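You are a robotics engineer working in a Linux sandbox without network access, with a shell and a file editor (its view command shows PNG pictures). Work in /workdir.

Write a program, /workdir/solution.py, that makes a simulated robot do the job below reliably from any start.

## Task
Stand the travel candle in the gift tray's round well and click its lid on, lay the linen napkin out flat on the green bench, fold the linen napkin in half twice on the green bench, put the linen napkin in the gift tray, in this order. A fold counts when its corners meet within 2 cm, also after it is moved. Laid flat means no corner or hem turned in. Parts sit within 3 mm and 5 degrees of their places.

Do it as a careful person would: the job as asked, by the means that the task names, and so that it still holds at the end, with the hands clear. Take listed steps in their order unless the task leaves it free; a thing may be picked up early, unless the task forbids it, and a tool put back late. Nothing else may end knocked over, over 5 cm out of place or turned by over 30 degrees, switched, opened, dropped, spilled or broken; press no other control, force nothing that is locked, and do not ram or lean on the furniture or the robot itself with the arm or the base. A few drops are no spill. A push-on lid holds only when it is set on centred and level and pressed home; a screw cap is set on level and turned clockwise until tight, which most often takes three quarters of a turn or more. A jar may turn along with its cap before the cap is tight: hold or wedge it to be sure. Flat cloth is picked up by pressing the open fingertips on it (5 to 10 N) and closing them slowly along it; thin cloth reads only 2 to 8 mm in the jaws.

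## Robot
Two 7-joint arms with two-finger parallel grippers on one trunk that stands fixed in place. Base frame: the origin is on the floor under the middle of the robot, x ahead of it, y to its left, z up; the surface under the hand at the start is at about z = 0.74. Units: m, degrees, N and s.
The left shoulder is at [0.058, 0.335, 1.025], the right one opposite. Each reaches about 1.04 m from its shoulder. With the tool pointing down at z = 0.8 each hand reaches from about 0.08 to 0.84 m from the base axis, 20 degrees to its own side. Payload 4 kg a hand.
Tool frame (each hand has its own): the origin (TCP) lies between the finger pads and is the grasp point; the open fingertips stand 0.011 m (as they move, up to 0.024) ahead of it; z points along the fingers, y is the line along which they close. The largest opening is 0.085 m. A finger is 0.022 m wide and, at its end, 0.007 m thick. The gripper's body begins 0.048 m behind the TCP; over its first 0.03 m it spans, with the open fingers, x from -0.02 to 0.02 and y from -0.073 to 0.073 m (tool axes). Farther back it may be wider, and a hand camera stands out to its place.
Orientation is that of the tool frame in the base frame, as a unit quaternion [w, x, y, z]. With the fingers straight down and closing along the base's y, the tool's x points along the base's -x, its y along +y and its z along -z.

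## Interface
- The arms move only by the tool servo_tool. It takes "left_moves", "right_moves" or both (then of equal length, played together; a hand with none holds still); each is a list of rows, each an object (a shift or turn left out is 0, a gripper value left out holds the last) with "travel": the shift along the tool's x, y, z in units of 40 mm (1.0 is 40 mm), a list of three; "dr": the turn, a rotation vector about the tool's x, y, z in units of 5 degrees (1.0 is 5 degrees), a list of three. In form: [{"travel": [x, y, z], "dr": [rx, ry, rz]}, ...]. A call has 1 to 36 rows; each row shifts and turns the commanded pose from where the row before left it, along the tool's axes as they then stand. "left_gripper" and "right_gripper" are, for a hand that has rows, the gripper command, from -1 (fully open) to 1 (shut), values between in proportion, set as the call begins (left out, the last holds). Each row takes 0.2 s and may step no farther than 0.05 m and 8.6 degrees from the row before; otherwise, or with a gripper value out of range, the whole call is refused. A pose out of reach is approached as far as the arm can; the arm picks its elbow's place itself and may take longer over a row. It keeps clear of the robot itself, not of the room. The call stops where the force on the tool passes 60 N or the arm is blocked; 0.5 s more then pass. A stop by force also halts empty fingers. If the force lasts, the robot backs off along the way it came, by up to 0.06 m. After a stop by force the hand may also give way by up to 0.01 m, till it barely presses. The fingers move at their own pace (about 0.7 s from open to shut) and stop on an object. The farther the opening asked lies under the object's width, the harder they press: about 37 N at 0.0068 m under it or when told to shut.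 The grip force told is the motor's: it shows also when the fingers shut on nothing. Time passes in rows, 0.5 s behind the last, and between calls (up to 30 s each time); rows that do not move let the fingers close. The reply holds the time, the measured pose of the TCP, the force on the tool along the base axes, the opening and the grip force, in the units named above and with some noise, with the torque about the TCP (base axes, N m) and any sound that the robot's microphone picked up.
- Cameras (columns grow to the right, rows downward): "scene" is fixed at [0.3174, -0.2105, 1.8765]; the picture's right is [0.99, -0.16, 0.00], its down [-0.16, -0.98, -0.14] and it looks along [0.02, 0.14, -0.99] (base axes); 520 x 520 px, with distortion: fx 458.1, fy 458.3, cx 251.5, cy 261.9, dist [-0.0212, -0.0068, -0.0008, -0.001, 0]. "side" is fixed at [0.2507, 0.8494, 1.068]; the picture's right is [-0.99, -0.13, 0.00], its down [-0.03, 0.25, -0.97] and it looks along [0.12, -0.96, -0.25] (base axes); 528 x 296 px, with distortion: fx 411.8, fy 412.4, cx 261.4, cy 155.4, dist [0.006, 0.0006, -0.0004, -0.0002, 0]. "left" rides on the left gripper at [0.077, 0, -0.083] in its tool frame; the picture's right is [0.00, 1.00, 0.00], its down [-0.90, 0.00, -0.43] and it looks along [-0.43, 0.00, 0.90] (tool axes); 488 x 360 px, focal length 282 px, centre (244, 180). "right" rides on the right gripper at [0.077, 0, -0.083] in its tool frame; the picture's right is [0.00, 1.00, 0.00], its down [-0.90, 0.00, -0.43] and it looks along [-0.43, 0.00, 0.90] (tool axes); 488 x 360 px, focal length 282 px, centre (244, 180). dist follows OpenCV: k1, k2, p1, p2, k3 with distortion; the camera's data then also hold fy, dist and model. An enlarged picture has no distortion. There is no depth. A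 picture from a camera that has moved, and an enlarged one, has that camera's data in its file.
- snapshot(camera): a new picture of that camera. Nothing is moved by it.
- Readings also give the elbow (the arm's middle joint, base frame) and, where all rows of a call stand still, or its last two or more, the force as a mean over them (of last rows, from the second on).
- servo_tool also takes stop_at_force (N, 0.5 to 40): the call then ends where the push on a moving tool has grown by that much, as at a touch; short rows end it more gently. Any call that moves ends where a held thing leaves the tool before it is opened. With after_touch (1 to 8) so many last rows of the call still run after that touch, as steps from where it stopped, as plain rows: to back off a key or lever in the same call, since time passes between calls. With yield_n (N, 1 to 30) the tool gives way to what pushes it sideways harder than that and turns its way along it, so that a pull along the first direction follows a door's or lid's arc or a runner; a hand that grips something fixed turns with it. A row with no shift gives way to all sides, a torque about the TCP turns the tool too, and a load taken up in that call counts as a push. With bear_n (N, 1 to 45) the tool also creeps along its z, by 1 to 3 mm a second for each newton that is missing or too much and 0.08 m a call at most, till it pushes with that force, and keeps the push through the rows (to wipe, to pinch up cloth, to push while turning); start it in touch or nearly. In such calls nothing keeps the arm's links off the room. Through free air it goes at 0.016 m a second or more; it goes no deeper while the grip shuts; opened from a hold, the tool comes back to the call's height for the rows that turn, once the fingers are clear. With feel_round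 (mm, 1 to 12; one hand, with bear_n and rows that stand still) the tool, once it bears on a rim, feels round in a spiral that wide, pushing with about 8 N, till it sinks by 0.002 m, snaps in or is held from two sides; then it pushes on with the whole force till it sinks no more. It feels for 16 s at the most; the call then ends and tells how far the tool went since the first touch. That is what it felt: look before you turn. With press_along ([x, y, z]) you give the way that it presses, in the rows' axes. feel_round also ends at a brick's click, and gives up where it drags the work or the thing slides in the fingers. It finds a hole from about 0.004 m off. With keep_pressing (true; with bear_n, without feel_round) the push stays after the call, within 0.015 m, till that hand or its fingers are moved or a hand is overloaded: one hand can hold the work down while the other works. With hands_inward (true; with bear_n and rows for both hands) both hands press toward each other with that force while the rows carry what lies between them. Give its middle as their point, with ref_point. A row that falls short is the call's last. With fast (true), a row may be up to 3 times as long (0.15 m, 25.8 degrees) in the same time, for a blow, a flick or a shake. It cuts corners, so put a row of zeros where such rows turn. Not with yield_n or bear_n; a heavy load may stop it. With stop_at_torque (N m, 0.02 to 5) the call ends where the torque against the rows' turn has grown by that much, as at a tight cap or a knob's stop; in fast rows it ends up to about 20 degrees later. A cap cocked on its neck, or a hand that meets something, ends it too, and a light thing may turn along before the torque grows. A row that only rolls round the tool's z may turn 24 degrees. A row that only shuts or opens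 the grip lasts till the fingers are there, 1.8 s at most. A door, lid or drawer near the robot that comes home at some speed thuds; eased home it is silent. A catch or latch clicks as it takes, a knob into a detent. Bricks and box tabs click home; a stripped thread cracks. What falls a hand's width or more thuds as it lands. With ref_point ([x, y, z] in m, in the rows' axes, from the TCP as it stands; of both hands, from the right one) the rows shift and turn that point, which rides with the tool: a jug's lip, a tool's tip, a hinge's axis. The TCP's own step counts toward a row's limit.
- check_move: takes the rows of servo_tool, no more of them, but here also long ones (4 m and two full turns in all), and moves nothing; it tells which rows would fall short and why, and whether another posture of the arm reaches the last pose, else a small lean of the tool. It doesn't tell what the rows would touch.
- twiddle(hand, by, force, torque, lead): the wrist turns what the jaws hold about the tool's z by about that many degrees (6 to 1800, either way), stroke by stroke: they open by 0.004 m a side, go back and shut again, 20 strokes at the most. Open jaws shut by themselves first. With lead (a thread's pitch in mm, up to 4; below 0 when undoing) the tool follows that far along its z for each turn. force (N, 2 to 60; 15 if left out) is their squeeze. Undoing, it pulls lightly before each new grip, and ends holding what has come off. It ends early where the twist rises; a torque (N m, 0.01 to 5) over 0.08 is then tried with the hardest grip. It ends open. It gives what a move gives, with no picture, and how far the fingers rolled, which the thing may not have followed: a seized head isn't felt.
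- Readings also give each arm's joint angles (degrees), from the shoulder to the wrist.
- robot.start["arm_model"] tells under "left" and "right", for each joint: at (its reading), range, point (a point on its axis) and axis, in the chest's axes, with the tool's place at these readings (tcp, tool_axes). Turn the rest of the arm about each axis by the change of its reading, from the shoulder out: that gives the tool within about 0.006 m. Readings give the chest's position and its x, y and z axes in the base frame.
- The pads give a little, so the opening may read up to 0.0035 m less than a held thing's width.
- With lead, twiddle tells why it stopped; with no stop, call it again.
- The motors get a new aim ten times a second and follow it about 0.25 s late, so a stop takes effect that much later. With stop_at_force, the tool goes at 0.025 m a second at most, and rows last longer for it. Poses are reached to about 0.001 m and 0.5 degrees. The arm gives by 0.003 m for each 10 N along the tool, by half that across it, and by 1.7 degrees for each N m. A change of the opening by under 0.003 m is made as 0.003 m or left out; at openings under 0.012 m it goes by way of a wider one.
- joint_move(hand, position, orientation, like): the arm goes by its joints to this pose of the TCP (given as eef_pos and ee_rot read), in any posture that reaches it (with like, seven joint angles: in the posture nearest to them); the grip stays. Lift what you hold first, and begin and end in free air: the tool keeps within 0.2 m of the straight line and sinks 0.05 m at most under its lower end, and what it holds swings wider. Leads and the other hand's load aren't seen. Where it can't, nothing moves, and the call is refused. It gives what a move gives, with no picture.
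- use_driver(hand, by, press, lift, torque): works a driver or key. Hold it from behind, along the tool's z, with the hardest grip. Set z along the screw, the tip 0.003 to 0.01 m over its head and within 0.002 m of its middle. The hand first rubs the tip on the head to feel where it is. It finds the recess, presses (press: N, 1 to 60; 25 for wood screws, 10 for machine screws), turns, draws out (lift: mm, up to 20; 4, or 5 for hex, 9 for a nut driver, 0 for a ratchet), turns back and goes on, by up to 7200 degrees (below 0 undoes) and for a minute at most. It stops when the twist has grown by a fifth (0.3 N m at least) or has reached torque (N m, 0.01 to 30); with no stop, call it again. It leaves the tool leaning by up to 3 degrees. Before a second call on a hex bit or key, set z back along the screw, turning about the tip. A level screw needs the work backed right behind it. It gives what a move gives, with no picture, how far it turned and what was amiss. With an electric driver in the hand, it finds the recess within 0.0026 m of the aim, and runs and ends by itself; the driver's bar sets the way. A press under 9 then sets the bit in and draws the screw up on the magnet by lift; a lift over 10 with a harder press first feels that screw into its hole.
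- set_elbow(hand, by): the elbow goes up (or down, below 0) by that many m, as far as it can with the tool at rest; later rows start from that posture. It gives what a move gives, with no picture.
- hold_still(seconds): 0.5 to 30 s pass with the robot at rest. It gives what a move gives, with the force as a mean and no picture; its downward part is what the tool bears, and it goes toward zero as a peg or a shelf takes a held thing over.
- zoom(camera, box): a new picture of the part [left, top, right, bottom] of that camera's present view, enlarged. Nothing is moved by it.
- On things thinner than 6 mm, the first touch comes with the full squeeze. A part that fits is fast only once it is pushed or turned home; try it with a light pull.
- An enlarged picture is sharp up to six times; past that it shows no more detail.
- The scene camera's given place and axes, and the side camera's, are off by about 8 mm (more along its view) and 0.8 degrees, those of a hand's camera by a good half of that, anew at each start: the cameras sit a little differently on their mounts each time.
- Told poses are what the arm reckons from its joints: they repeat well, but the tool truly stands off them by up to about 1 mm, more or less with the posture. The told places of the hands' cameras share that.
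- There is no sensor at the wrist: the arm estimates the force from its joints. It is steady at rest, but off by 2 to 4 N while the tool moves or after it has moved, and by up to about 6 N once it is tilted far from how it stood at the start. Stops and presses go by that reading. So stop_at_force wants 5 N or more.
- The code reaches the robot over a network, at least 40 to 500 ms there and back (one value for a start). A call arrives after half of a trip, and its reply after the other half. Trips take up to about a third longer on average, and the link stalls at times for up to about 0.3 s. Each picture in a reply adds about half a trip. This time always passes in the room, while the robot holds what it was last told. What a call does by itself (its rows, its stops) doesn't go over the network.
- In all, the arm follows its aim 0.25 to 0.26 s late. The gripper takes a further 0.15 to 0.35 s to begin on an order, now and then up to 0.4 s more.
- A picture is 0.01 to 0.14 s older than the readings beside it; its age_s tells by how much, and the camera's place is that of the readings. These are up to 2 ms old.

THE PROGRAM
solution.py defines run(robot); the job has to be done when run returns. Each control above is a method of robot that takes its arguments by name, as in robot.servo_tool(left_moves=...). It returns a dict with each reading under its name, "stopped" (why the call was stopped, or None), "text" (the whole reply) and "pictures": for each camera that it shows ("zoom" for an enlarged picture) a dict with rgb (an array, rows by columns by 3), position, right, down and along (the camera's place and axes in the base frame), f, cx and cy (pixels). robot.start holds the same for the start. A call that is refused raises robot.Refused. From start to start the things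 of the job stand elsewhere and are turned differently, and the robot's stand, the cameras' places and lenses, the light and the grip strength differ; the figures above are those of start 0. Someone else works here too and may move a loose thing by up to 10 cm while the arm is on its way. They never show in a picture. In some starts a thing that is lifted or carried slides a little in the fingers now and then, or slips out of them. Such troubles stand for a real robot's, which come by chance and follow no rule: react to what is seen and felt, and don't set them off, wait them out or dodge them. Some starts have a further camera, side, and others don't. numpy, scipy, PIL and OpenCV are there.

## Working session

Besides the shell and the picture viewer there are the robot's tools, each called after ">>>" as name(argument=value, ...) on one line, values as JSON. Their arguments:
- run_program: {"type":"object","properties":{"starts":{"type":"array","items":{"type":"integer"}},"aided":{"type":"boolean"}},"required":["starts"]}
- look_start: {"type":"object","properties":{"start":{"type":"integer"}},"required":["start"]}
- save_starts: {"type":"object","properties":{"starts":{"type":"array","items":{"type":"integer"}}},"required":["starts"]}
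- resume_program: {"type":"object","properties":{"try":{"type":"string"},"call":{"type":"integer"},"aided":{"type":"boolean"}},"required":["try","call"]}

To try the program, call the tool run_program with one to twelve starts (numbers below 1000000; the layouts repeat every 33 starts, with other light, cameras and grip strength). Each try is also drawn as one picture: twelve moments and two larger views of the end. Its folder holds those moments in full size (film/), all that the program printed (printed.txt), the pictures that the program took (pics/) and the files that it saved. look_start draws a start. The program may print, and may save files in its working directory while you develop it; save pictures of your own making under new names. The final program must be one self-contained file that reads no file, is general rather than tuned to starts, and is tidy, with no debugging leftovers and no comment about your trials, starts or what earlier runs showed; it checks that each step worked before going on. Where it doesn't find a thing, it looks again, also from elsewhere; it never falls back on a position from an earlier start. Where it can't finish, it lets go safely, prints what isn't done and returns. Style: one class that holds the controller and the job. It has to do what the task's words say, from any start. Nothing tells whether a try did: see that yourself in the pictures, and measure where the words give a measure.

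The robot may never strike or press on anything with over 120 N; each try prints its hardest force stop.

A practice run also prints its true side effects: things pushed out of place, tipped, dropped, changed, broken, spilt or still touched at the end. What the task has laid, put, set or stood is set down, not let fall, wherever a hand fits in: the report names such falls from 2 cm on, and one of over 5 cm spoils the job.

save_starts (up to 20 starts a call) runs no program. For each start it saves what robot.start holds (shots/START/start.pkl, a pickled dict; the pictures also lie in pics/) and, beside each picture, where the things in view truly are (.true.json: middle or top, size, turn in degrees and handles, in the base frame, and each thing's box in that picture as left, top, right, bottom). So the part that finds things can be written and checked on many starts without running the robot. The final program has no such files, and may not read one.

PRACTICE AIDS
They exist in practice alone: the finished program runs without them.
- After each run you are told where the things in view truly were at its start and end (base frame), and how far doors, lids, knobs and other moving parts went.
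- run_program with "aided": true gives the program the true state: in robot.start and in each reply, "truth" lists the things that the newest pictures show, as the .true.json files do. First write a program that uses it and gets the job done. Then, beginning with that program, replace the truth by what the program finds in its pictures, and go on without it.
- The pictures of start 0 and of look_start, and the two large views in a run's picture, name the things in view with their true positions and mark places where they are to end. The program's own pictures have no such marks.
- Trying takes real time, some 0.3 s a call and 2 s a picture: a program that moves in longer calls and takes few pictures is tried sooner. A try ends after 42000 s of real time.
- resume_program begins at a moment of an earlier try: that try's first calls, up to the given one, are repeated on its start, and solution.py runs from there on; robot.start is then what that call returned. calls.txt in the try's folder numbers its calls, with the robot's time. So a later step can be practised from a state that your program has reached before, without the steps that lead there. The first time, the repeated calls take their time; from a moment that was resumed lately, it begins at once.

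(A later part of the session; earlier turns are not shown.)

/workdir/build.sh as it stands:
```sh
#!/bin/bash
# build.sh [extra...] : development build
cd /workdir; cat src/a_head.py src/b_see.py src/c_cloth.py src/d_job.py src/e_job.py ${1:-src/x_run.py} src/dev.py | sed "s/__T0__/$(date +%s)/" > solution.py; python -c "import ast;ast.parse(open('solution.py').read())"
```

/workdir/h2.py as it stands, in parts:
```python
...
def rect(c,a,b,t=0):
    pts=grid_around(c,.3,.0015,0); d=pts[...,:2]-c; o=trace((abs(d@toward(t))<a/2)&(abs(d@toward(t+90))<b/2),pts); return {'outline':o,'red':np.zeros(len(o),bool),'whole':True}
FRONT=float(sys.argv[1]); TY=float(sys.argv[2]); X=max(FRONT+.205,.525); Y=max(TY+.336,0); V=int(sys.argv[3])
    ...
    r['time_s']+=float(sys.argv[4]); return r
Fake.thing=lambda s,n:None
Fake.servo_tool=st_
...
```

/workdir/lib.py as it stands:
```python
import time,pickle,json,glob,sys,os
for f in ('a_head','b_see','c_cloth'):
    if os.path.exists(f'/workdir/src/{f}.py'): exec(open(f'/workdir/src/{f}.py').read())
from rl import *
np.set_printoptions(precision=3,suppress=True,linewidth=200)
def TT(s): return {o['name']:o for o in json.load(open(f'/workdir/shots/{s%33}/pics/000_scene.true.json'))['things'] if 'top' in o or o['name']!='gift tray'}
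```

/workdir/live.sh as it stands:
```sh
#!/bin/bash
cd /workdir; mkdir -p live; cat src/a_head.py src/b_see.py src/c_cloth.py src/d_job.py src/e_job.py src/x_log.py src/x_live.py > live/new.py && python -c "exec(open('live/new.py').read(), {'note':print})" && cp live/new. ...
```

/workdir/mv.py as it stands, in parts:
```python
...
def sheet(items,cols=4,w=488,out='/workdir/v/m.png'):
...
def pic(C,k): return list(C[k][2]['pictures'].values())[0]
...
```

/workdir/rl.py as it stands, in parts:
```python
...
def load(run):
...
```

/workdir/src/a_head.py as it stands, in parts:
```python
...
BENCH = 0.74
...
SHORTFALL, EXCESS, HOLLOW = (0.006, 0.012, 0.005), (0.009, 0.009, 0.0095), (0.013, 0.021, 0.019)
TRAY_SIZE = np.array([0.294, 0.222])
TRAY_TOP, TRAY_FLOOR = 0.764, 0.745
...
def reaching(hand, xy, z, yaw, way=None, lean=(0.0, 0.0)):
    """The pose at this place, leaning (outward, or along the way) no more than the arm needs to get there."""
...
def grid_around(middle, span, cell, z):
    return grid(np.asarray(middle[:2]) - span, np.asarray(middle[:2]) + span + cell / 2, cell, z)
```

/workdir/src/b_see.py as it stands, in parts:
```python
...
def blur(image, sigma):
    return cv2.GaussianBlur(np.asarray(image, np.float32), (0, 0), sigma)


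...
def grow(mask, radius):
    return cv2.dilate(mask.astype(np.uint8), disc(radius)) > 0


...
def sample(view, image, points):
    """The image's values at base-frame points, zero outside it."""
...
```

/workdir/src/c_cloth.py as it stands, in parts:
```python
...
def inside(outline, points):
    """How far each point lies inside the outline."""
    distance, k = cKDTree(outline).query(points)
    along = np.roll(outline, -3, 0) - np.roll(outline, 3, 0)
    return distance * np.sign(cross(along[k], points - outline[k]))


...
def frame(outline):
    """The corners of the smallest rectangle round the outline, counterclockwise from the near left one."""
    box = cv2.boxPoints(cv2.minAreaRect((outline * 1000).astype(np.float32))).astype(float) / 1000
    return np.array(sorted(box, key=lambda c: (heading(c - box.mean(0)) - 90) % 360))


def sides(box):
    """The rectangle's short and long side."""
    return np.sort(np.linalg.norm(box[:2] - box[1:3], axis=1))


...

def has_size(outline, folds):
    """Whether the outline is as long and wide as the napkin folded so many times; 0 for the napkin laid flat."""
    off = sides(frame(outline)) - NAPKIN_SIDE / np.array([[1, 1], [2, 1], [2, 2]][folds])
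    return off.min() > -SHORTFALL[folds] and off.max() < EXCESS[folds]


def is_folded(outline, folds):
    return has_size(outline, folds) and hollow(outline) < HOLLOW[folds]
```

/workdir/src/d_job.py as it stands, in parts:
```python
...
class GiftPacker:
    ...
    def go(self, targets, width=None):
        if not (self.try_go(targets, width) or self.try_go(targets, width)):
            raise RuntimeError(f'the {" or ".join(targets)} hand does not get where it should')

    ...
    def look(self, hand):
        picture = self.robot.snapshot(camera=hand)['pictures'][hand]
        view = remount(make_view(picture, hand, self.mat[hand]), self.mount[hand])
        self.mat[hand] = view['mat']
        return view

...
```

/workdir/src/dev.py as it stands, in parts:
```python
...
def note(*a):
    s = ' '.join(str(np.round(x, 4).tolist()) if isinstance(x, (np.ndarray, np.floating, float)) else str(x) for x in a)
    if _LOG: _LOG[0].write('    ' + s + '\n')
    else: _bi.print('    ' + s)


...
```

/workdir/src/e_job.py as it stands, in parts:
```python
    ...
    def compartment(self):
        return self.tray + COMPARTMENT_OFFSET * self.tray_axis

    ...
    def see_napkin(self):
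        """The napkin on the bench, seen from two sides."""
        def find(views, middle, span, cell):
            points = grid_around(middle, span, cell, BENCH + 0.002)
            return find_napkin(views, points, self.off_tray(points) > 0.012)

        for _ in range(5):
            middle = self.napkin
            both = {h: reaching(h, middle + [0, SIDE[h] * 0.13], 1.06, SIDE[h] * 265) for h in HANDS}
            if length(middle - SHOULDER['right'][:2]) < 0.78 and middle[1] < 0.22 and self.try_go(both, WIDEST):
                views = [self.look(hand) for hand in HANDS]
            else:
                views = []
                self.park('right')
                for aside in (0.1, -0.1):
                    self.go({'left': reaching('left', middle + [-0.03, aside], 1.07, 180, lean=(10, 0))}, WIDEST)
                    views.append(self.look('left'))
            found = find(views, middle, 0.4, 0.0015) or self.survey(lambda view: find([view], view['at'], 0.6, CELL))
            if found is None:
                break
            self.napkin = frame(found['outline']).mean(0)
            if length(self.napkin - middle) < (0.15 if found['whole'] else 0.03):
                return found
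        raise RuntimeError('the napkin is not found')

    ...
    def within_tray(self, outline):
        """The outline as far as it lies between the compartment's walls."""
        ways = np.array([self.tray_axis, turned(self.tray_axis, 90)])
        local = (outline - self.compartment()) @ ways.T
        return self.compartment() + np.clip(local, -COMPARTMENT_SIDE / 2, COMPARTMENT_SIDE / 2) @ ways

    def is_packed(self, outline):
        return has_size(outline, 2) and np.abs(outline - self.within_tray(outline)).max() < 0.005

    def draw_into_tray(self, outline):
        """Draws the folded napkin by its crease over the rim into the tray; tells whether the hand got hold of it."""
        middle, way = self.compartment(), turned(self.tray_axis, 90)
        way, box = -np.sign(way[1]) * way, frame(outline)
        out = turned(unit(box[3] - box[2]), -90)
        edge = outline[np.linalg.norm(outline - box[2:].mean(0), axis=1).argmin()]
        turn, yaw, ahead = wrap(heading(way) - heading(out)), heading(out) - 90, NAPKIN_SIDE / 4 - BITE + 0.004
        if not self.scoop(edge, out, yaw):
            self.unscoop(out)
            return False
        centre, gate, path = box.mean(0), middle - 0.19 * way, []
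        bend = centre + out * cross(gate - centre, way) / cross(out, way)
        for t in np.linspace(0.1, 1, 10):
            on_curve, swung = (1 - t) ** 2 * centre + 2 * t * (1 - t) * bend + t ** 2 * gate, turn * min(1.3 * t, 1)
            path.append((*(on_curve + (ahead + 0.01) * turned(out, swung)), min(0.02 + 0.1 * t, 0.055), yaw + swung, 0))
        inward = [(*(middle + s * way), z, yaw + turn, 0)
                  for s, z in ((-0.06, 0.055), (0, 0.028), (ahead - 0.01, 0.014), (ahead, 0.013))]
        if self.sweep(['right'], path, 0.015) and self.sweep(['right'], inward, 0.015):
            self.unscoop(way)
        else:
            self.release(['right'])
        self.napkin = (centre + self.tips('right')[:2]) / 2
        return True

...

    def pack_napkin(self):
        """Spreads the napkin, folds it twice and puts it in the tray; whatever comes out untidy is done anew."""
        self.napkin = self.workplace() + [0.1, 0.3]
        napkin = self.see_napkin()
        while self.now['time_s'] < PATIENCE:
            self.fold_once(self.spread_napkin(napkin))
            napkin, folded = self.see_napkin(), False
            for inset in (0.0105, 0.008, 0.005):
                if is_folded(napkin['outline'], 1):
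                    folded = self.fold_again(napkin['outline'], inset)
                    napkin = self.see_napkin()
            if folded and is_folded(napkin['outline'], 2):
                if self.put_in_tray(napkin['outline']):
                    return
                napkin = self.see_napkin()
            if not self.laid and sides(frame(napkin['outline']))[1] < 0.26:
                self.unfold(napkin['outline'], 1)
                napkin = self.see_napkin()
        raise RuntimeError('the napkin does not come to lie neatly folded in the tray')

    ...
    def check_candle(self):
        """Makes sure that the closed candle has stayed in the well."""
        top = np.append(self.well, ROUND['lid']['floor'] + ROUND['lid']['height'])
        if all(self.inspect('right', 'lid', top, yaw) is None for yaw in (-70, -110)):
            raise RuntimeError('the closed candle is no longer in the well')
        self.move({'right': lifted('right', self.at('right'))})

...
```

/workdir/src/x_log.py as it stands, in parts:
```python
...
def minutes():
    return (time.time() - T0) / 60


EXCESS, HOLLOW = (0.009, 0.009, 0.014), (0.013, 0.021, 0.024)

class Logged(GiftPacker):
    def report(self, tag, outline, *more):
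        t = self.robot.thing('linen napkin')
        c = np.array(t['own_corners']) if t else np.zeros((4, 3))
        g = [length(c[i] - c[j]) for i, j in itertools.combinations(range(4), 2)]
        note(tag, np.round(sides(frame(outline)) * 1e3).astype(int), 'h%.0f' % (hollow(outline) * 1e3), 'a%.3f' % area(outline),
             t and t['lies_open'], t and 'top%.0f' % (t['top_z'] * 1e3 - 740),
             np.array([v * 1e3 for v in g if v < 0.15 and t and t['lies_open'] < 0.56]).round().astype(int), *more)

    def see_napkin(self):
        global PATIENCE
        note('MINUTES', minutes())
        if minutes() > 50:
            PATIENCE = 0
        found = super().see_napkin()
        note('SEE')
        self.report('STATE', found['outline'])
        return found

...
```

View /workdir/v/m.png

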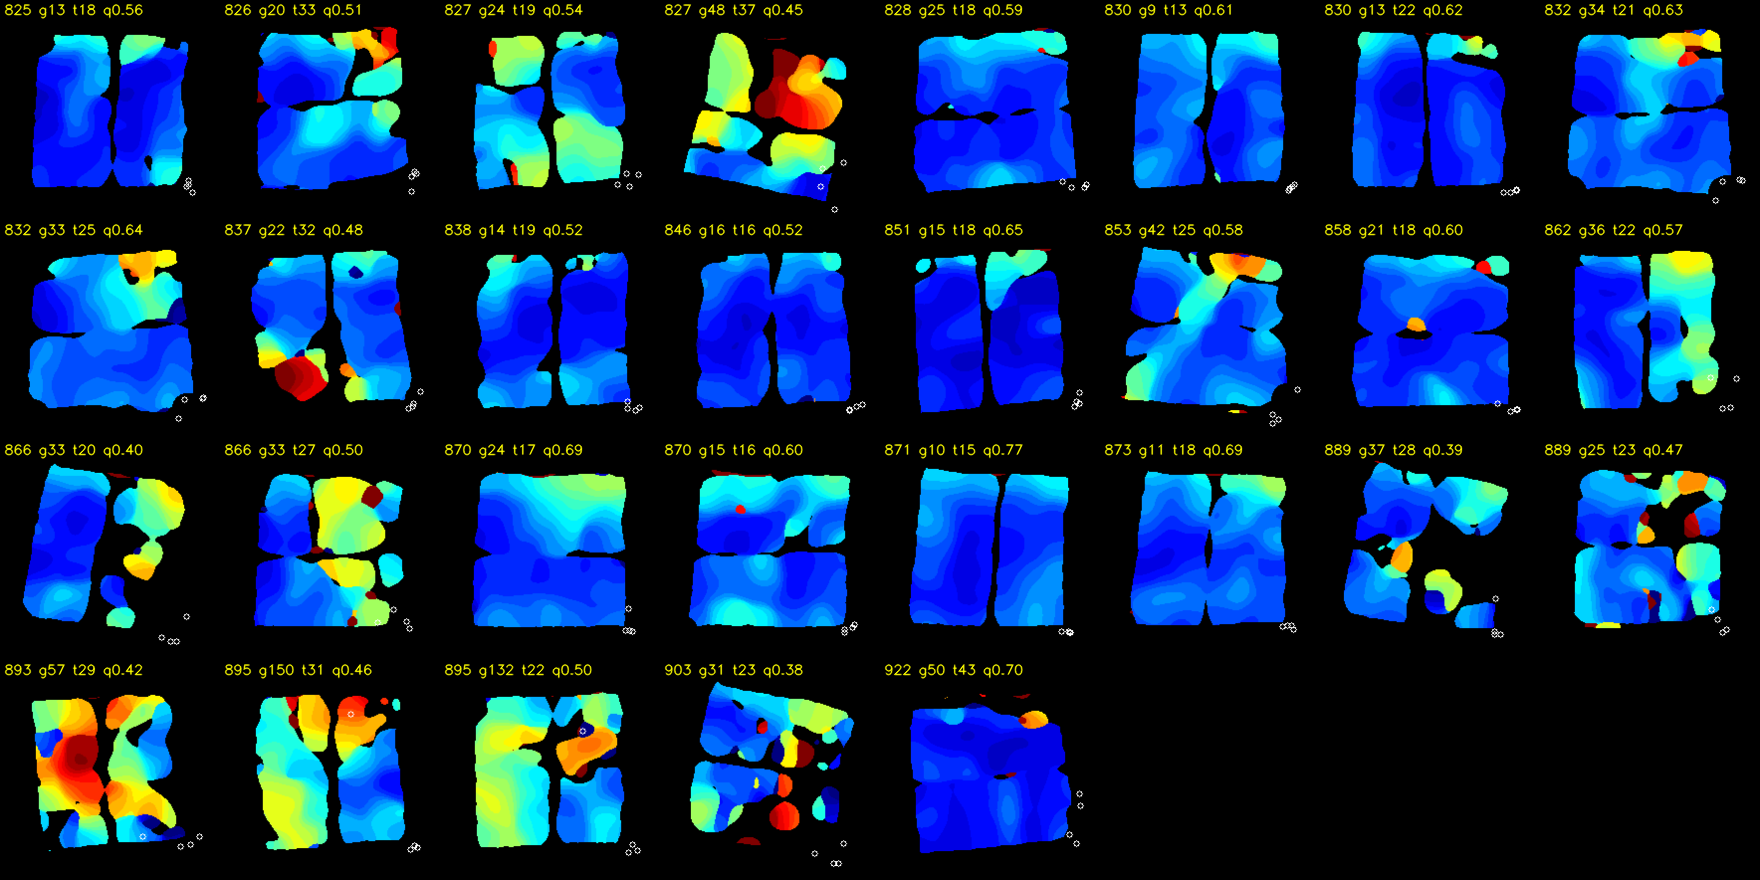

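```bash
cd /workdir && python - <<'EOF'
p='src/c_cloth.py'; s=open(p).read()
s=s.replace('''def has_size(outline, folds):''','''def thickness(views, outline, floor):
    """How high the folded napkin stands over the floor, but for its highest tenth, by the parallax of its weave in
    two views. A pleat or a turned hem, which the top layer hides, shows in this."""
    bands = [view['log'].mean(2) - blur(view['log'].mean(2), 2.5) for view in views]
    weaves = [np.clip(band, -0.015, 0.015) * ~grow(np.abs(band) > 0.05, 3) for band in bands]
    points, heights, match = grid_around(frame(outline).mean(0), 0.11, 0.001, floor), np.arange(-0.004, 0.04, 0.001), []
    for height in heights:
        a, b = (sample(view, weave, points + [0, 0, height]) for view, weave in zip(views, weaves))
        match.append(blur(a * b, 8) / np.sqrt(blur(a * a, 8) * blur(b * b, 8) + 1e-10))
    sure = (np.max(match, 0) > 0.3) & (inside(outline, points[..., :2]) > 0.008)
    return np.percentile(heights[np.argmax(match, 0)][sure], 90) if sure.any() else heights[-1]


def has_size(outline, folds):''')
open(p,'w').write(s)

p='src/a_head.py'; s=open(p).read()
s=s.replace('''TRAY_SIZE = ''','''THICKEST = 0.0125  # of the twice folded napkin, when all its layers lie straight
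TRAY_SIZE = ''',1)
open(p,'w').write(s)

p='src/e_job.py'; s=open(p).read()
s=s.replace('''        """The napkin on the bench, seen from two sides."""''','''        """The napkin on the bench, with the views of it from two sides."""''')
s=s.replace('''(0.15 if found['whole'] else 0.03):
                return found''','''(0.15 if found['whole'] else 0.03):
                return dict(found, views=views)''')
old=s[s.index("    def is_packed(self, outline):"):s.index("    def draw_into_tray(")]
new='''    def thickness_in_tray(self, outline):
        views = []
        for side in (-1, 1):
            self.go({'right': reaching('right', self.compartment() + [0, side * 0.11], 1.02, side * 85 - 175)})
            views.append(self.look('right'))
        return thickness(views, outline, TRAY_FLOOR)

    def is_packed(self, outline):
        return (has_size(outline, 2) and np.abs(outline - self.within_tray(outline)).max() < 0.005
                and self.thickness_in_tray(outline) < THICKEST)

'''
s=s.replace(old,new)
s=s.replace('''            if folded and is_folded(napkin['outline'], 2):
''','''            if folded and is_folded(napkin['outline'], 2) and thickness(napkin['views'], napkin['outline'], BENCH) < THICKEST:
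''')
open(p,'w').write(s)

p='src/x_log.py'; s=open(p).read()
s=s.replace("EXCESS, HOLLOW = (0.009, 0.009, 0.014), (0.013, 0.021, 0.024)","EXCESS, HOLLOW, THICKEST = (0.009, 0.009, 0.014), (0.013, 0.021, 0.024), 0.02")
s=s.replace("""        self.report('STATE', found['outline'])
""","""        thick = sides(frame(found['outline']))[1] < 0.2
        self.report('STATE', found['outline'], *(['T%.0f' % (thickness(found['views'], found['outline'], BENCH) * 1e3)] if thick else []))
""")
old=s[s.index("    def is_packed(self, outline):"):s.index("    def pack_napkin(self):")]
new='''    def is_packed(self, outline):
        thick = self.thickness_in_tray(outline)
        self.report('TRAY', outline, 'T%.0f' % (thick * 1e3), has_size(outline, 2), np.abs(outline - self.within_tray(outline)).max(), self.now['time_s'])
        try:
            self.check_candle()
            note('CANDLE ok')
        except RuntimeError:
            note('CANDLE missing')
        return minutes() > 34 or self.now['time_s'] > 900

'''
s=s.replace(old,new).replace("if minutes() > 50:","if minutes() > 47:")
open(p,'w').write(s)

s=open('h2.py').read()
s=s.replace("'whole':True}","'whole':True,'views':None}").replace("Fake.thing=","G['thickness']=lambda *a:0.008\nFake.thing=")
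open('h2.py','w').write(s)
EOF
./build.sh src/x_log.py && for dt in 0.1 0.11 0.12 0.2; do python h2.py 0.204 -0.485 1 $dt 2>&1 | grep -E "GRIP|Trace|Error|Stopped" | tr '\n' ' '; echo; done;  python h2.py 0.454 -0.485 1 0.11 2>&1 | awk '/FOLD2/{p=1} p{print} /TAUT/{p=0} /MARK drawn/{p=1} /CANDLE/{p=0}' | cut -c1-200 | head -90
```

```text
    GRIP G2     GRIP G1 
    GRIP G2     GRIP G1 
    GRIP G1     GRIP G2 
    GRIP G1     GRIP G2 
    FOLD2 0.0105
    GRIP G2
{'left': 2, 'right': 2, 'leftG': -0.08, 'rightG': -0.08} [  0.644   0.024   0.808 182.99   -7.989  -0.417] [   0.478    0.015    0.808 -177.01    40.944    2.138] gap 0.117
{'left': 2} [  0.644   0.024   0.774 182.99   -7.989  -0.417] gap 0.119
{'left': 1} [  0.644   0.024   0.768 182.99   -7.989  -0.417] gap 0.115
{'left': 6, 'bear_n': 8} [  0.644   0.024   0.768 182.99   -7.989  -0.417] gap 0.115
{'left': 2, 'bear_n': 8, 'leftG': 0.88} [  0.644   0.024   0.768 182.99   -7.989  -0.417] gap 0.115
{'left': 1, 'leftG': 1.0} [  0.644   0.024   0.768 182.99   -7.989  -0.417] gap 0.115
    W 4.0/20
    MARK pinched
{'left': 7} [  0.604   0.021   0.853 182.99   -7.989  -0.417] gap 0.080
{'right': 1, 'rightG': -0.55} [   0.478    0.015    0.808 -177.01    40.944    2.138] gap 0.080
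    MARK tent
{'right': 4} [   0.49     0.016    0.773 -177.01    40.944    2.138] gap 0.076
{'right': 1, 'rightG': 0.06} [   0.49     0.016    0.773 -177.01    40.944    2.138] gap 0.076
{'right': 1, 'rightG': 0.48} [   0.49     0.016    0.773 -177.01    40.944    2.138] gap 0.076
{'right': 1, 'rightG': 0.81} [   0.49     0.016    0.773 -177.01    40.944    2.138] gap 0.076
{'right': 1, 'rightG': 1.0} [   0.49     0.016    0.773 -177.01    40.944    2.138] gap 0.076
    W 4.0/20
{'left': 4, 'right': 4} [  0.634   0.023   0.816 182.99  -11.106  -1.106] [   0.501    0.016    0.816 -177.01    11.984    0.626] gap 0.010
    MARK level
{'left': 1, 'right': 1} [  0.633   0.023   0.816 182.99  -11.107  -1.107] [   0.502    0.016    0.816 -177.01    11.984    0.626] gap 0.010
{'left': 10, 'right': 10, 'stop_at_force': 5} [  0.635   0.023   0.818 182.99  -11.106  -1.105] [   0.499    0.016    0.818 -177.01    11.984    0.626] gap 0.010
    TAUT 0.0613 0.0633 [0.0, 0.0, 0.0] [0.0, 0.0, 0.0]
{'right': 5, 'bear_n': 5} [   0.678   -0.544    0.778 -180.      -0.      -0.   ] gap 0.749
{'right': 2, 'bear_n': 5, 'rightG': 0.67} [   0.678   -0.548    0.778 -180.      -0.      -0.   ] gap 0.752
{'right': 2, 'bear_n': 5, 'rightG': 0.44} [   0.678   -0.554    0.778 -180.      -0.      -0.   ] gap 0.755
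{'right': 3} [   0.678   -0.554    0.89  -180.      -0.      -0.   ] gap 0.737
{'right': 1, 'rightG': -1.0} [   0.648   -0.485    1.    -180.      10.       0.   ] gap 0.658
    TRAY [168, 168] h1 a0.028 None None [] T8 True 0.0 6.38
    CANDLE ok
    FOLD2 0.0105
    GRIP G1
{'left': 2, 'right': 2, 'leftG': -0.08, 'rightG': -0.08} [  0.644   0.024   0.808 182.99   -7.989  -0.417] [   0.485    0.015    0.811 -177.01    18.974    0.991] gap 0.040
{'left': 2} [  0.644   0.024   0.774 182.99   -7.989  -0.417] gap 0.035
{'left': 1} [  0.644   0.024   0.768 182.99   -7.989  -0.417] gap 0.035
{'left': 6, 'bear_n': 8} [  0.644   0.024   0.768 182.99   -7.989  -0.417] gap 0.035
{'left': 2, 'bear_n': 8, 'leftG': 0.88} [  0.644   0.024   0.768 182.99   -7.989  -0.417] gap 0.035
{'left': 1, 'leftG': 1.0} [  0.644   0.024   0.768 182.99   -7.989  -0.417] gap 0.035
    W 4.0/20
    MARK pinched
{'left': 7} [  0.604   0.021   0.853 182.99   -7.989  -0.417] gap 0.030
{'right': 1, 'rightG': -0.55} [   0.485    0.015    0.811 -177.01    18.974    0.991] gap 0.030
    MARK tent
{'right': 4} [   0.497    0.016    0.776 -177.01    18.974    0.991] gap 0.023
{'right': 1, 'rightG': 0.06} [   0.497    0.016    0.776 -177.01    18.974    0.991] gap 0.023
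{'right': 1, 'rightG': 0.48} [   0.497    0.016    0.776 -177.01    18.974    0.991] gap 0.023
{'right': 1, 'rightG': 0.72} [   0.497    0.016    0.776 -177.01    18.974    0.991] gap 0.023
{'left': 8, 'right': 8} [  0.651   0.024   0.778 182.99   -8.218  -1.455] [   0.5      0.016    0.775 -177.01     9.986    0.522] gap 0.016
{'right': 1, 'rightG': 1.0} [   0.5      0.016    0.775 -177.01     9.986    0.522] gap 0.016
    W 4.0/20
    MARK level
{'left': 3, 'right': 3} [  0.65    0.024   0.816 182.99   -8.218  -1.457] [   0.501    0.016    0.816 -177.01     9.986    0.522] gap 0.008
{'left': 10, 'right': 10, 'stop_at_force': 5} [  0.653   0.025   0.817 182.989  -7.331  -1.917] [   0.498    0.016    0.817 -177.011    9.986    0.522] gap 0.012
    TAUT 0.0718 0.074 [0.0, 0.0, 0.0] [0.0, 0.0, 0.0]
{'right': 5, 'bear_n': 5} [   0.678   -0.544    0.778 -180.      -0.      -0.   ] gap 0.749
{'right': 2, 'bear_n': 5, 'rightG': 0.67} [   0.678   -0.548    0.778 -180.      -0.      -0.   ] gap 0.752
{'right': 2, 'bear_n': 5, 'rightG': 0.44} [   0.678   -0.554    0.778 -180.      -0.      -0.   ] gap 0.755
{'right': 3} [   0.678   -0.554    0.89  -180.      -0.      -0.   ] gap 0.737
{'right': 1, 'rightG': -1.0} [   0.648   -0.485    1.    -180.      10.       0.   ] gap 0.658
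    TRAY [168, 168] h1 a0.028 None None [] T8 True 0.0 14.08
    CANDLE ok
```

```bash
cd /workdir && python - <<'EOF'
from cv import *
import glob
items=[]
for d in sorted(glob.glob('runs/026_*'))+sorted(glob.glob('runs/025_*'))[:8]:
    run=d[5:]; C=load(run)
    for k,(n,kw,r) in enumerate(C):
        if n=='snapshot' and kw['camera']=='right':
            p=r['pictures']['right']
            if p['position'][1]<-0.25 and p['position'][2]>1.1 and p['along'][1]<-0.2:
                items.append((run[-3:]+' %.2f %.2f'%tuple(p['position'][:2]),pic(C,k)['rgb'])); break
sheet(items,5,330)
EOF
```

```text
(no output)
```

View /workdir/v/m.png

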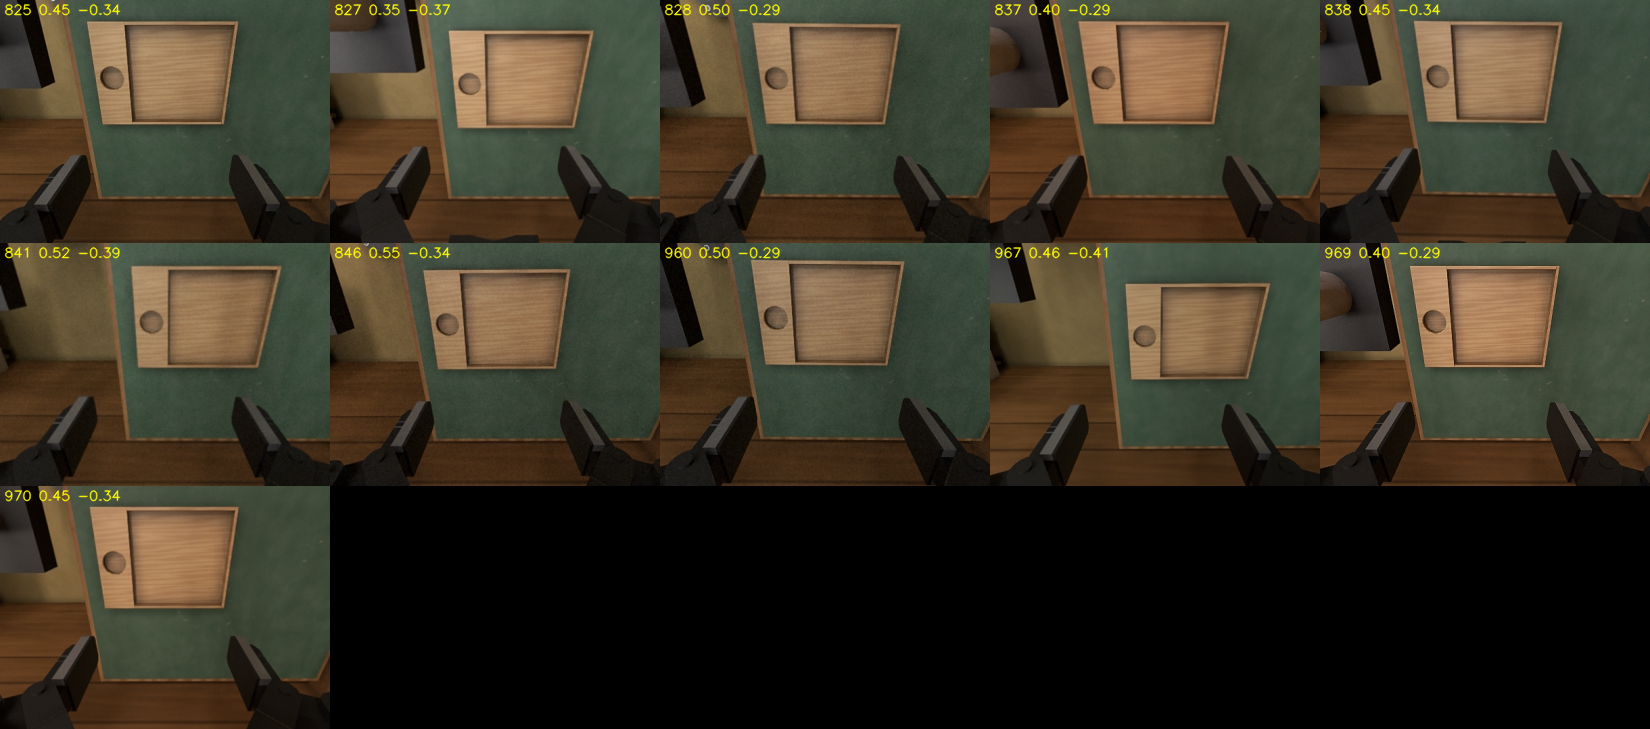

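```bash
cd /workdir && ./build.sh src/x_log.py && grep -n "^T0\|minutes() >" solution.py
```

```text
1422:T0 = 1798851591
1444:        if minutes() > 47:
1593:        return minutes() > 34 or self.now['time_s'] > 900
```

>>> run_program(starts=[862,870,889,893,895,903,858,866,871,830,851,826], aided=true)

```text
start 862: the program ran to its end; ended at 977 s after 361 calls; force stops 0; side effects: none; picture: runs/028_start862/film.png
truly, at the start (base frame, m): travel candle middle [0.446, 0.29, 0.76], turned 139.0 degrees; travel candle lid middle [0.265, 0.137, 0.746], turned 127.0 degrees; linen napkin middle [0.51, 0.181, 0.761], its own corners [[0.397, 0.195, 0.741], [0.469, 0.098, 0.741], [0.484, 0.106, 0.747], [0.611, 0.28, 0.741]], 27% lying open; green bench top [0.544, -0.1, 0.74], turned -90.0 degrees; gift tray top [0.432, -0.435, 0.745], turned -90.0 degrees; gift tray middle [0.399, -0.435, 0.752], turned -90.0 degrees
truly, at the end (base frame, m): travel candle middle [0.289, -0.435, 0.768], turned 124.0 degrees; travel candle lid middle [0.289, -0.435, 0.785], turned 77.0 degrees; linen napkin middle [0.428, -0.427, 0.748], its own corners [[0.35, -0.347, 0.747], [0.354, -0.347, 0.746], [0.345, -0.348, 0.748], [0.346, -0.349, 0.747]], 26% lying open; green bench top [0.544, -0.1, 0.74], turned -90.0 degrees; gift tray top [0.432, -0.435, 0.745], turned -90.0 degrees; gift tray middle [0.399, -0.435, 0.752], turned -90.0 degrees
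The candle stands closed in the well, and the napkin lies folded in the tray.

start 870: the program ran to its end; ended at 1307 s after 581 calls; force stops 0; side effects: none; picture: runs/028_start870/film.png
truly, at the start (base frame, m): travel candle middle [0.268, 0.21, 0.76], turned 13.0 degrees; travel candle lid middle [0.429, 0.365, 0.746], turned 50.0 degrees; linen napkin middle [0.504, 0.224, 0.762], its own corners [[0.413, 0.261, 0.746], [0.47, 0.149, 0.741], [0.48, 0.164, 0.761], [0.592, 0.338, 0.741]], 21% lying open; green bench top [0.544, -0.05, 0.74], turned -90.0 degrees; gift tray top [0.432, -0.385, 0.745], turned -90.0 degrees; gift tray middle [0.399, -0.385, 0.752], turned -90.0 degrees; short pink pillar candle middle [0.802, 0.517, 0.775], turned -75.0 degrees
truly, at the end (base frame, m): travel candle middle [0.287, -0.385, 0.768], turned -37.0 degrees; travel candle lid middle [0.287, -0.385, 0.784], turned 50.0 degrees; linen napkin middle [0.615, 0.103, 0.741], its own corners [[0.714, -0.068, 0.75], [0.731, 0.264, 0.748], [0.463, 0.278, 0.743], [0.447, -0.053, 0.741]], 89% lying open; green bench top [0.544, -0.05, 0.74], turned -90.0 degrees; gift tray top [0.432, -0.385, 0.745], turned -90.0 degrees; short pink pillar candle middle [0.802, 0.517, 0.775], turned -75.0 degrees
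Stopped: the napkin does not come to lie flat. Not done: lay the napkin flat, fold it twice and put it in the tray; see the candle still in its place.

start 889: the program ran to its end; ended at 1316 s after 607 calls; force stops 0; side effects: none; picture: runs/028_start889/film.png
truly, at the start (base frame, m): travel candle middle [0.329, 0.199, 0.76], turned -57.0 degrees; travel candle lid middle [0.352, 0.021, 0.746], turned -162.0 degrees; linen napkin middle [0.508, 0.269, 0.76], its own corners [[0.393, 0.287, 0.751], [0.475, 0.204, 0.741], [0.493, 0.17, 0.749], [0.563, 0.378, 0.741]], 26% lying open; green bench top [0.544, -0.05, 0.74], turned -90.0 degrees; gift tray top [0.432, -0.385, 0.745], turned -90.0 degrees; gift tray middle [0.399, -0.385, 0.752], turned -90.0 degrees
truly, at the end (base frame, m): travel candle middle [0.288, -0.386, 0.768], turned -104.0 degrees; travel candle lid middle [0.288, -0.386, 0.784], turned 144.0 degrees; linen napkin middle [0.503, 0.002, 0.741], its own corners [[0.67, -0.168, 0.741], [0.673, 0.165, 0.741], [0.338, 0.171, 0.741], [0.337, -0.158, 0.752]], 98% lying open; green bench top [0.544, -0.05, 0.74], turned -90.0 degrees; gift tray top [0.432, -0.385, 0.745], turned -90.0 degrees; gift tray middle [0.399, -0.385, 0.752], turned -90.0 degrees
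Stopped: the napkin does not come to lie flat. Not done: lay the napkin flat, fold it twice and put it in the tray; see the candle still in its place.

start 893: the program ran to its end; ended at 1478 s after 666 calls; force stops 0; side effects: none; picture: runs/028_start893/film.png
truly, at the start (base frame, m): travel candle middle [0.353, 0.21, 0.76], turned 171.0 degrees; travel candle lid middle [0.355, 0.299, 0.746], turned 153.0 degrees; linen napkin middle [0.499, 0.08, 0.761], its own corners [[0.392, 0.116, 0.741], [0.439, 0.006, 0.741], [0.476, -0.009, 0.757], [0.62, 0.159, 0.741]], 26% lying open; green bench top [0.544, -0.15, 0.74], turned -90.0 degrees; gift tray top [0.432, -0.485, 0.745], turned -90.0 degrees
truly, at the end (base frame, m): travel candle middle [0.288, -0.485, 0.768], turned 135.0 degrees; travel candle lid middle [0.288, -0.485, 0.784], turned 153.0 degrees; linen napkin middle [0.429, -0.474, 0.748], its own corners [[0.351, -0.395, 0.752], [0.35, -0.397, 0.75], [0.351, -0.393, 0.754], [0.352, -0.395, 0.753]], 26% lying open; green bench top [0.544, -0.15, 0.74], turned -90.0 degrees; gift tray top [0.432, -0.485, 0.745], turned -90.0 degrees; gift tray middle [0.399, -0.485, 0.752], turned -90.0 degrees
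The candle stands closed in the well, and the napkin lies folded in the tray.

start 895: the program ran to its end; ended at 1577 s after 678 calls; force stops 0; side effects: none; picture: runs/028_start895/film.png
truly, at the start (base frame, m): travel candle middle [0.446, 0.29, 0.76], turned 139.0 degrees; travel candle lid middle [0.265, 0.137, 0.746], turned 127.0 degrees; linen napkin middle [0.51, 0.181, 0.761], its own corners [[0.397, 0.195, 0.741], [0.469, 0.098, 0.741], [0.484, 0.106, 0.747], [0.611, 0.28, 0.741]], 27% lying open; green bench top [0.544, -0.1, 0.74], turned -90.0 degrees; gift tray top [0.432, -0.435, 0.745], turned -90.0 degrees; gift tray middle [0.399, -0.435, 0.752], turned -90.0 degrees
truly, at the end (base frame, m): travel candle middle [0.289, -0.434, 0.768], turned 122.0 degrees; travel candle lid middle [0.289, -0.434, 0.784], turned 77.0 degrees; linen napkin middle [0.427, -0.425, 0.748], its own corners [[0.347, -0.347, 0.751], [0.355, -0.345, 0.746], [0.353, -0.343, 0.747], [0.347, -0.344, 0.746]], 26% lying open; green bench top [0.544, -0.1, 0.74], turned -90.0 degrees; gift tray top [0.432, -0.435, 0.745], turned -90.0 degrees; gift tray middle [0.399, -0.435, 0.752], turned -90.0 degrees
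The candle stands closed in the well, and the napkin lies folded in the tray.

start 903: the program ran to its end; ended at 987 s after 396 calls; force stops 0; side effects: none; picture: runs/028_start903/film.png
truly, at the start (base frame, m): travel candle middle [0.268, 0.21, 0.76], turned 13.0 degrees; travel candle lid middle [0.429, 0.365, 0.746], turned 50.0 degrees; linen napkin middle [0.504, 0.224, 0.762], its own corners [[0.413, 0.261, 0.746], [0.47, 0.149, 0.741], [0.48, 0.164, 0.761], [0.592, 0.338, 0.741]], 21% lying open; green bench top [0.544, -0.05, 0.74], turned -90.0 degrees; gift tray top [0.432, -0.385, 0.745], turned -90.0 degrees; gift tray middle [0.399, -0.385, 0.752], turned -90.0 degrees
truly, at the end (base frame, m): travel candle middle [0.288, -0.383, 0.768], turned -38.0 degrees; travel candle lid middle [0.288, -0.383, 0.784], turned 50.0 degrees; linen napkin middle [0.427, -0.375, 0.748], its own corners [[0.345, -0.3, 0.746], [0.352, -0.297, 0.751], [0.35, -0.297, 0.75], [0.348, -0.295, 0.748]], 27% lying open; green bench top [0.544, -0.05, 0.74], turned -90.0 degrees; gift tray top [0.432, -0.385, 0.745], turned -90.0 degrees; gift tray middle [0.399, -0.385, 0.752], turned -90.0 degrees
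The candle stands closed in the well, and the napkin lies folded in the tray.

start 858: the program ran to its end; ended at 1117 s after 491 calls; force stops 0; side effects: none; picture: runs/028_start858/film.png
truly, at the start (base frame, m): travel candle middle [0.363, 0.326, 0.76], turned 180.0 degrees; travel candle lid middle [0.359, 0.156, 0.746], turned 144.0 degrees; linen napkin middle [0.574, 0.155, 0.767], its own corners [[0.489, 0.206, 0.744], [0.516, 0.095, 0.741], [0.524, 0.097, 0.741], [0.669, 0.236, 0.741]], 20% lying open; green bench top [0.594, -0.1, 0.74], turned -90.0 degrees; gift tray top [0.482, -0.435, 0.745], turned -90.0 degrees; short pink pillar candle middle [0.852, 0.467, 0.775], turned -75.0 degrees; gift tray middle [0.449, -0.435, 0.752], turned -90.0 degrees
truly, at the end (base frame, m): travel candle middle [0.339, -0.434, 0.768], turned -177.0 degrees; travel candle lid middle [0.339, -0.434, 0.784], turned 99.0 degrees; linen napkin middle [0.481, -0.427, 0.748], its own corners [[0.403, -0.352, 0.746], [0.405, -0.345, 0.746], [0.402, -0.345, 0.746], [0.405, -0.348, 0.752]], 27% lying open; green bench top [0.594, -0.1, 0.74], turned -90.0 degrees; gift tray top [0.482, -0.435, 0.745], turned -90.0 degrees; gift tray middle [0.449, -0.435, 0.752], turned -90.0 degrees
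The candle stands closed in the well, and the napkin lies folded in the tray.

start 866: the program ran to its end; ended at 1197 s after 515 calls; force stops 0; side effects: none; picture: runs/028_start866/film.png
truly, at the start (base frame, m): travel candle middle [0.393, 0.324, 0.76], turned -44.0 degrees; travel candle lid middle [0.315, 0.14, 0.746], turned 135.0 degrees; linen napkin middle [0.575, 0.312, 0.767], its own corners [[0.475, 0.338, 0.753], [0.548, 0.24, 0.741], [0.557, 0.236, 0.77], [0.631, 0.428, 0.742]], 19% lying open; green bench top [0.594, 0.0, 0.74], turned -90.0 degrees; gift tray top [0.482, -0.335, 0.745], turned -90.0 degrees; gift tray middle [0.449, -0.335, 0.752], turned -90.0 degrees
truly, at the end (base frame, m): travel candle middle [0.337, -0.334, 0.768], turned -42.0 degrees; travel candle lid middle [0.337, -0.334, 0.784], turned 85.0 degrees; linen napkin middle [0.476, -0.325, 0.748], its own corners [[0.395, -0.25, 0.746], [0.398, -0.249, 0.746], [0.398, -0.249, 0.748], [0.403, -0.248, 0.757]], 26% lying open; green bench top [0.594, 0.0, 0.74], turned -90.0 degrees; gift tray top [0.482, -0.335, 0.745], turned -90.0 degrees; gift tray middle [0.449, -0.335, 0.752], turned -90.0 degrees
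The candle stands closed in the well, and the napkin lies folded in the tray.

start 871: the program ran to its end; ended at 1316 s after 549 calls; force stops 0; side effects: none; picture: runs/028_start871/film.png
truly, at the start (base frame, m): travel candle middle [0.332, -0.015, 0.76], turned -84.0 degrees; travel candle lid middle [0.39, 0.228, 0.746], turned -68.0 degrees; linen napkin middle [0.552, 0.179, 0.763], its own corners [[0.451, 0.208, 0.75], [0.503, 0.11, 0.741], [0.517, 0.117, 0.741], [0.659, 0.268, 0.741]], 21% lying open; green bench top [0.594, -0.1, 0.74], turned -90.0 degrees; gift tray top [0.482, -0.435, 0.745], turned -90.0 degrees; gift tray middle [0.449, -0.435, 0.752], turned -90.0 degrees
truly, at the end (base frame, m): travel candle middle [0.337, -0.436, 0.768], turned -128.0 degrees; travel candle lid middle [0.337, -0.436, 0.784], turned -118.0 degrees; linen napkin middle [0.502, -0.014, 0.741], its own corners [[0.339, 0.156, 0.742], [0.349, -0.16, 0.751], [0.668, -0.18, 0.741], [0.672, 0.153, 0.742]], 100% lying open; green bench top [0.594, -0.1, 0.74], turned -90.0 degrees; gift tray top [0.481, -0.435, 0.745], turned -90.0 degrees; gift tray middle [0.448, -0.435, 0.752], turned -90.0 degrees
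Stopped: the napkin does not come to lie flat. Not done: lay the napkin flat, fold it twice and put it in the tray; see the candle still in its place.

start 830: the program ran to its end; ended at 1144 s after 474 calls; force stops 0; side effects: none; picture: runs/028_start830/film.png
truly, at the start (base frame, m): travel candle middle [0.568, 0.113, 0.76], turned 24.0 degrees; travel candle lid middle [0.422, 0.201, 0.746], turned -15.0 degrees; linen napkin middle [0.697, 0.3, 0.762], its own corners [[0.602, 0.314, 0.753], [0.671, 0.239, 0.741], [0.683, 0.21, 0.792], [0.755, 0.43, 0.746]], 23% lying open; green bench top [0.694, 0.0, 0.74], turned -90.0 degrees; gift tray top [0.582, -0.335, 0.745], turned -90.0 degrees; gift tray middle [0.549, -0.335, 0.752], turned -90.0 degrees
truly, at the end (base frame, m): travel candle middle [0.439, -0.334, 0.768], turned -22.0 degrees; travel candle lid middle [0.439, -0.334, 0.784], turned -117.0 degrees; linen napkin middle [0.574, -0.327, 0.748], its own corners [[0.495, -0.253, 0.746], [0.495, -0.252, 0.746], [0.489, -0.253, 0.747], [0.49, -0.252, 0.748]], 25% lying open; green bench top [0.694, 0.0, 0.74], turned -90.0 degrees; gift tray top [0.582, -0.335, 0.745], turned -90.0 degrees; gift tray middle [0.549, -0.335, 0.752], turned -90.0 degrees
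The candle stands closed in the well, and the napkin lies folded in the tray.

start 851: the program ran to its end; ended at 1373 s after 629 calls; force stops 0; side effects: none; picture: runs/028_start851/film.png
truly, at the start (base frame, m): travel candle middle [0.435, 0.435, 0.76], turned 94.0 degrees; travel candle lid middle [0.494, 0.29, 0.746], turned 117.0 degrees; linen napkin middle [0.56, 0.493, 0.761], its own corners [[0.478, 0.55, 0.746], [0.485, 0.443, 0.741], [0.562, 0.403, 0.818], [0.675, 0.57, 0.741]], 23% lying open; green bench top [0.644, 0.15, 0.74], turned -90.0 degrees; gift tray top [0.532, -0.185, 0.745], turned -90.0 degrees; gift tray middle [0.499, -0.185, 0.752], turned -90.0 degrees
truly, at the end (base frame, m): travel candle middle [0.388, -0.186, 0.768], turned 95.0 degrees; travel candle lid middle [0.388, -0.186, 0.784], turned 121.0 degrees; linen napkin middle [0.647, 0.202, 0.748], its own corners [[0.611, 0.048, 0.743], [0.515, 0.284, 0.742], [0.533, 0.308, 0.743], [0.621, 0.07, 0.741]], 39% lying open; green bench top [0.644, 0.15, 0.74], turned -90.0 degrees; gift tray top [0.532, -0.185, 0.745], turned -90.0 degrees; gift tray middle [0.499, -0.185, 0.752], turned -90.0 degrees
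Stopped: the napkin does not come to lie neatly folded in the tray. Not done: lay the napkin flat, fold it twice and put it in the tray; see the candle still in its place.

start 826: the program ran to its end; ended at 1337 s after 588 calls; force stops 0; side effects: none; picture: runs/028_start826/film.png
truly, at the start (base frame, m): travel candle middle [0.522, 0.379, 0.76], turned 34.0 degrees; travel candle lid middle [0.527, 0.219, 0.746], turned 74.0 degrees; linen napkin middle [0.778, 0.262, 0.762], its own corners [[0.669, 0.28, 0.746], [0.752, 0.202, 0.741], [0.735, 0.194, 0.748], [0.864, 0.357, 0.741]], 24% lying open; green bench top [0.794, 0.0, 0.74], turned -90.0 degrees; gift tray top [0.682, -0.335, 0.745], turned -90.0 degrees; gift tray middle [0.649, -0.335, 0.752], turned -90.0 degrees
truly, at the end (base frame, m): travel candle middle [0.538, -0.334, 0.768], turned 31.0 degrees; travel candle lid middle [0.538, -0.334, 0.784], turned 76.0 degrees; linen napkin middle [0.728, 0.009, 0.745], its own corners [[0.869, -0.123, 0.741], [0.642, -0.075, 0.741], [0.644, 0.066, 0.777], [0.867, 0.022, 0.745]], 61% lying open; green bench top [0.794, 0.0, 0.74], turned -90.0 degrees; gift tray top [0.682, -0.335, 0.745], turned -90.0 degrees; gift tray middle [0.649, -0.334, 0.752], turned -90.0 degrees
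Stopped: the napkin does not come to lie flat. Not done: lay the napkin flat, fold it twice and put it in the tray; see the candle still in its place.
```

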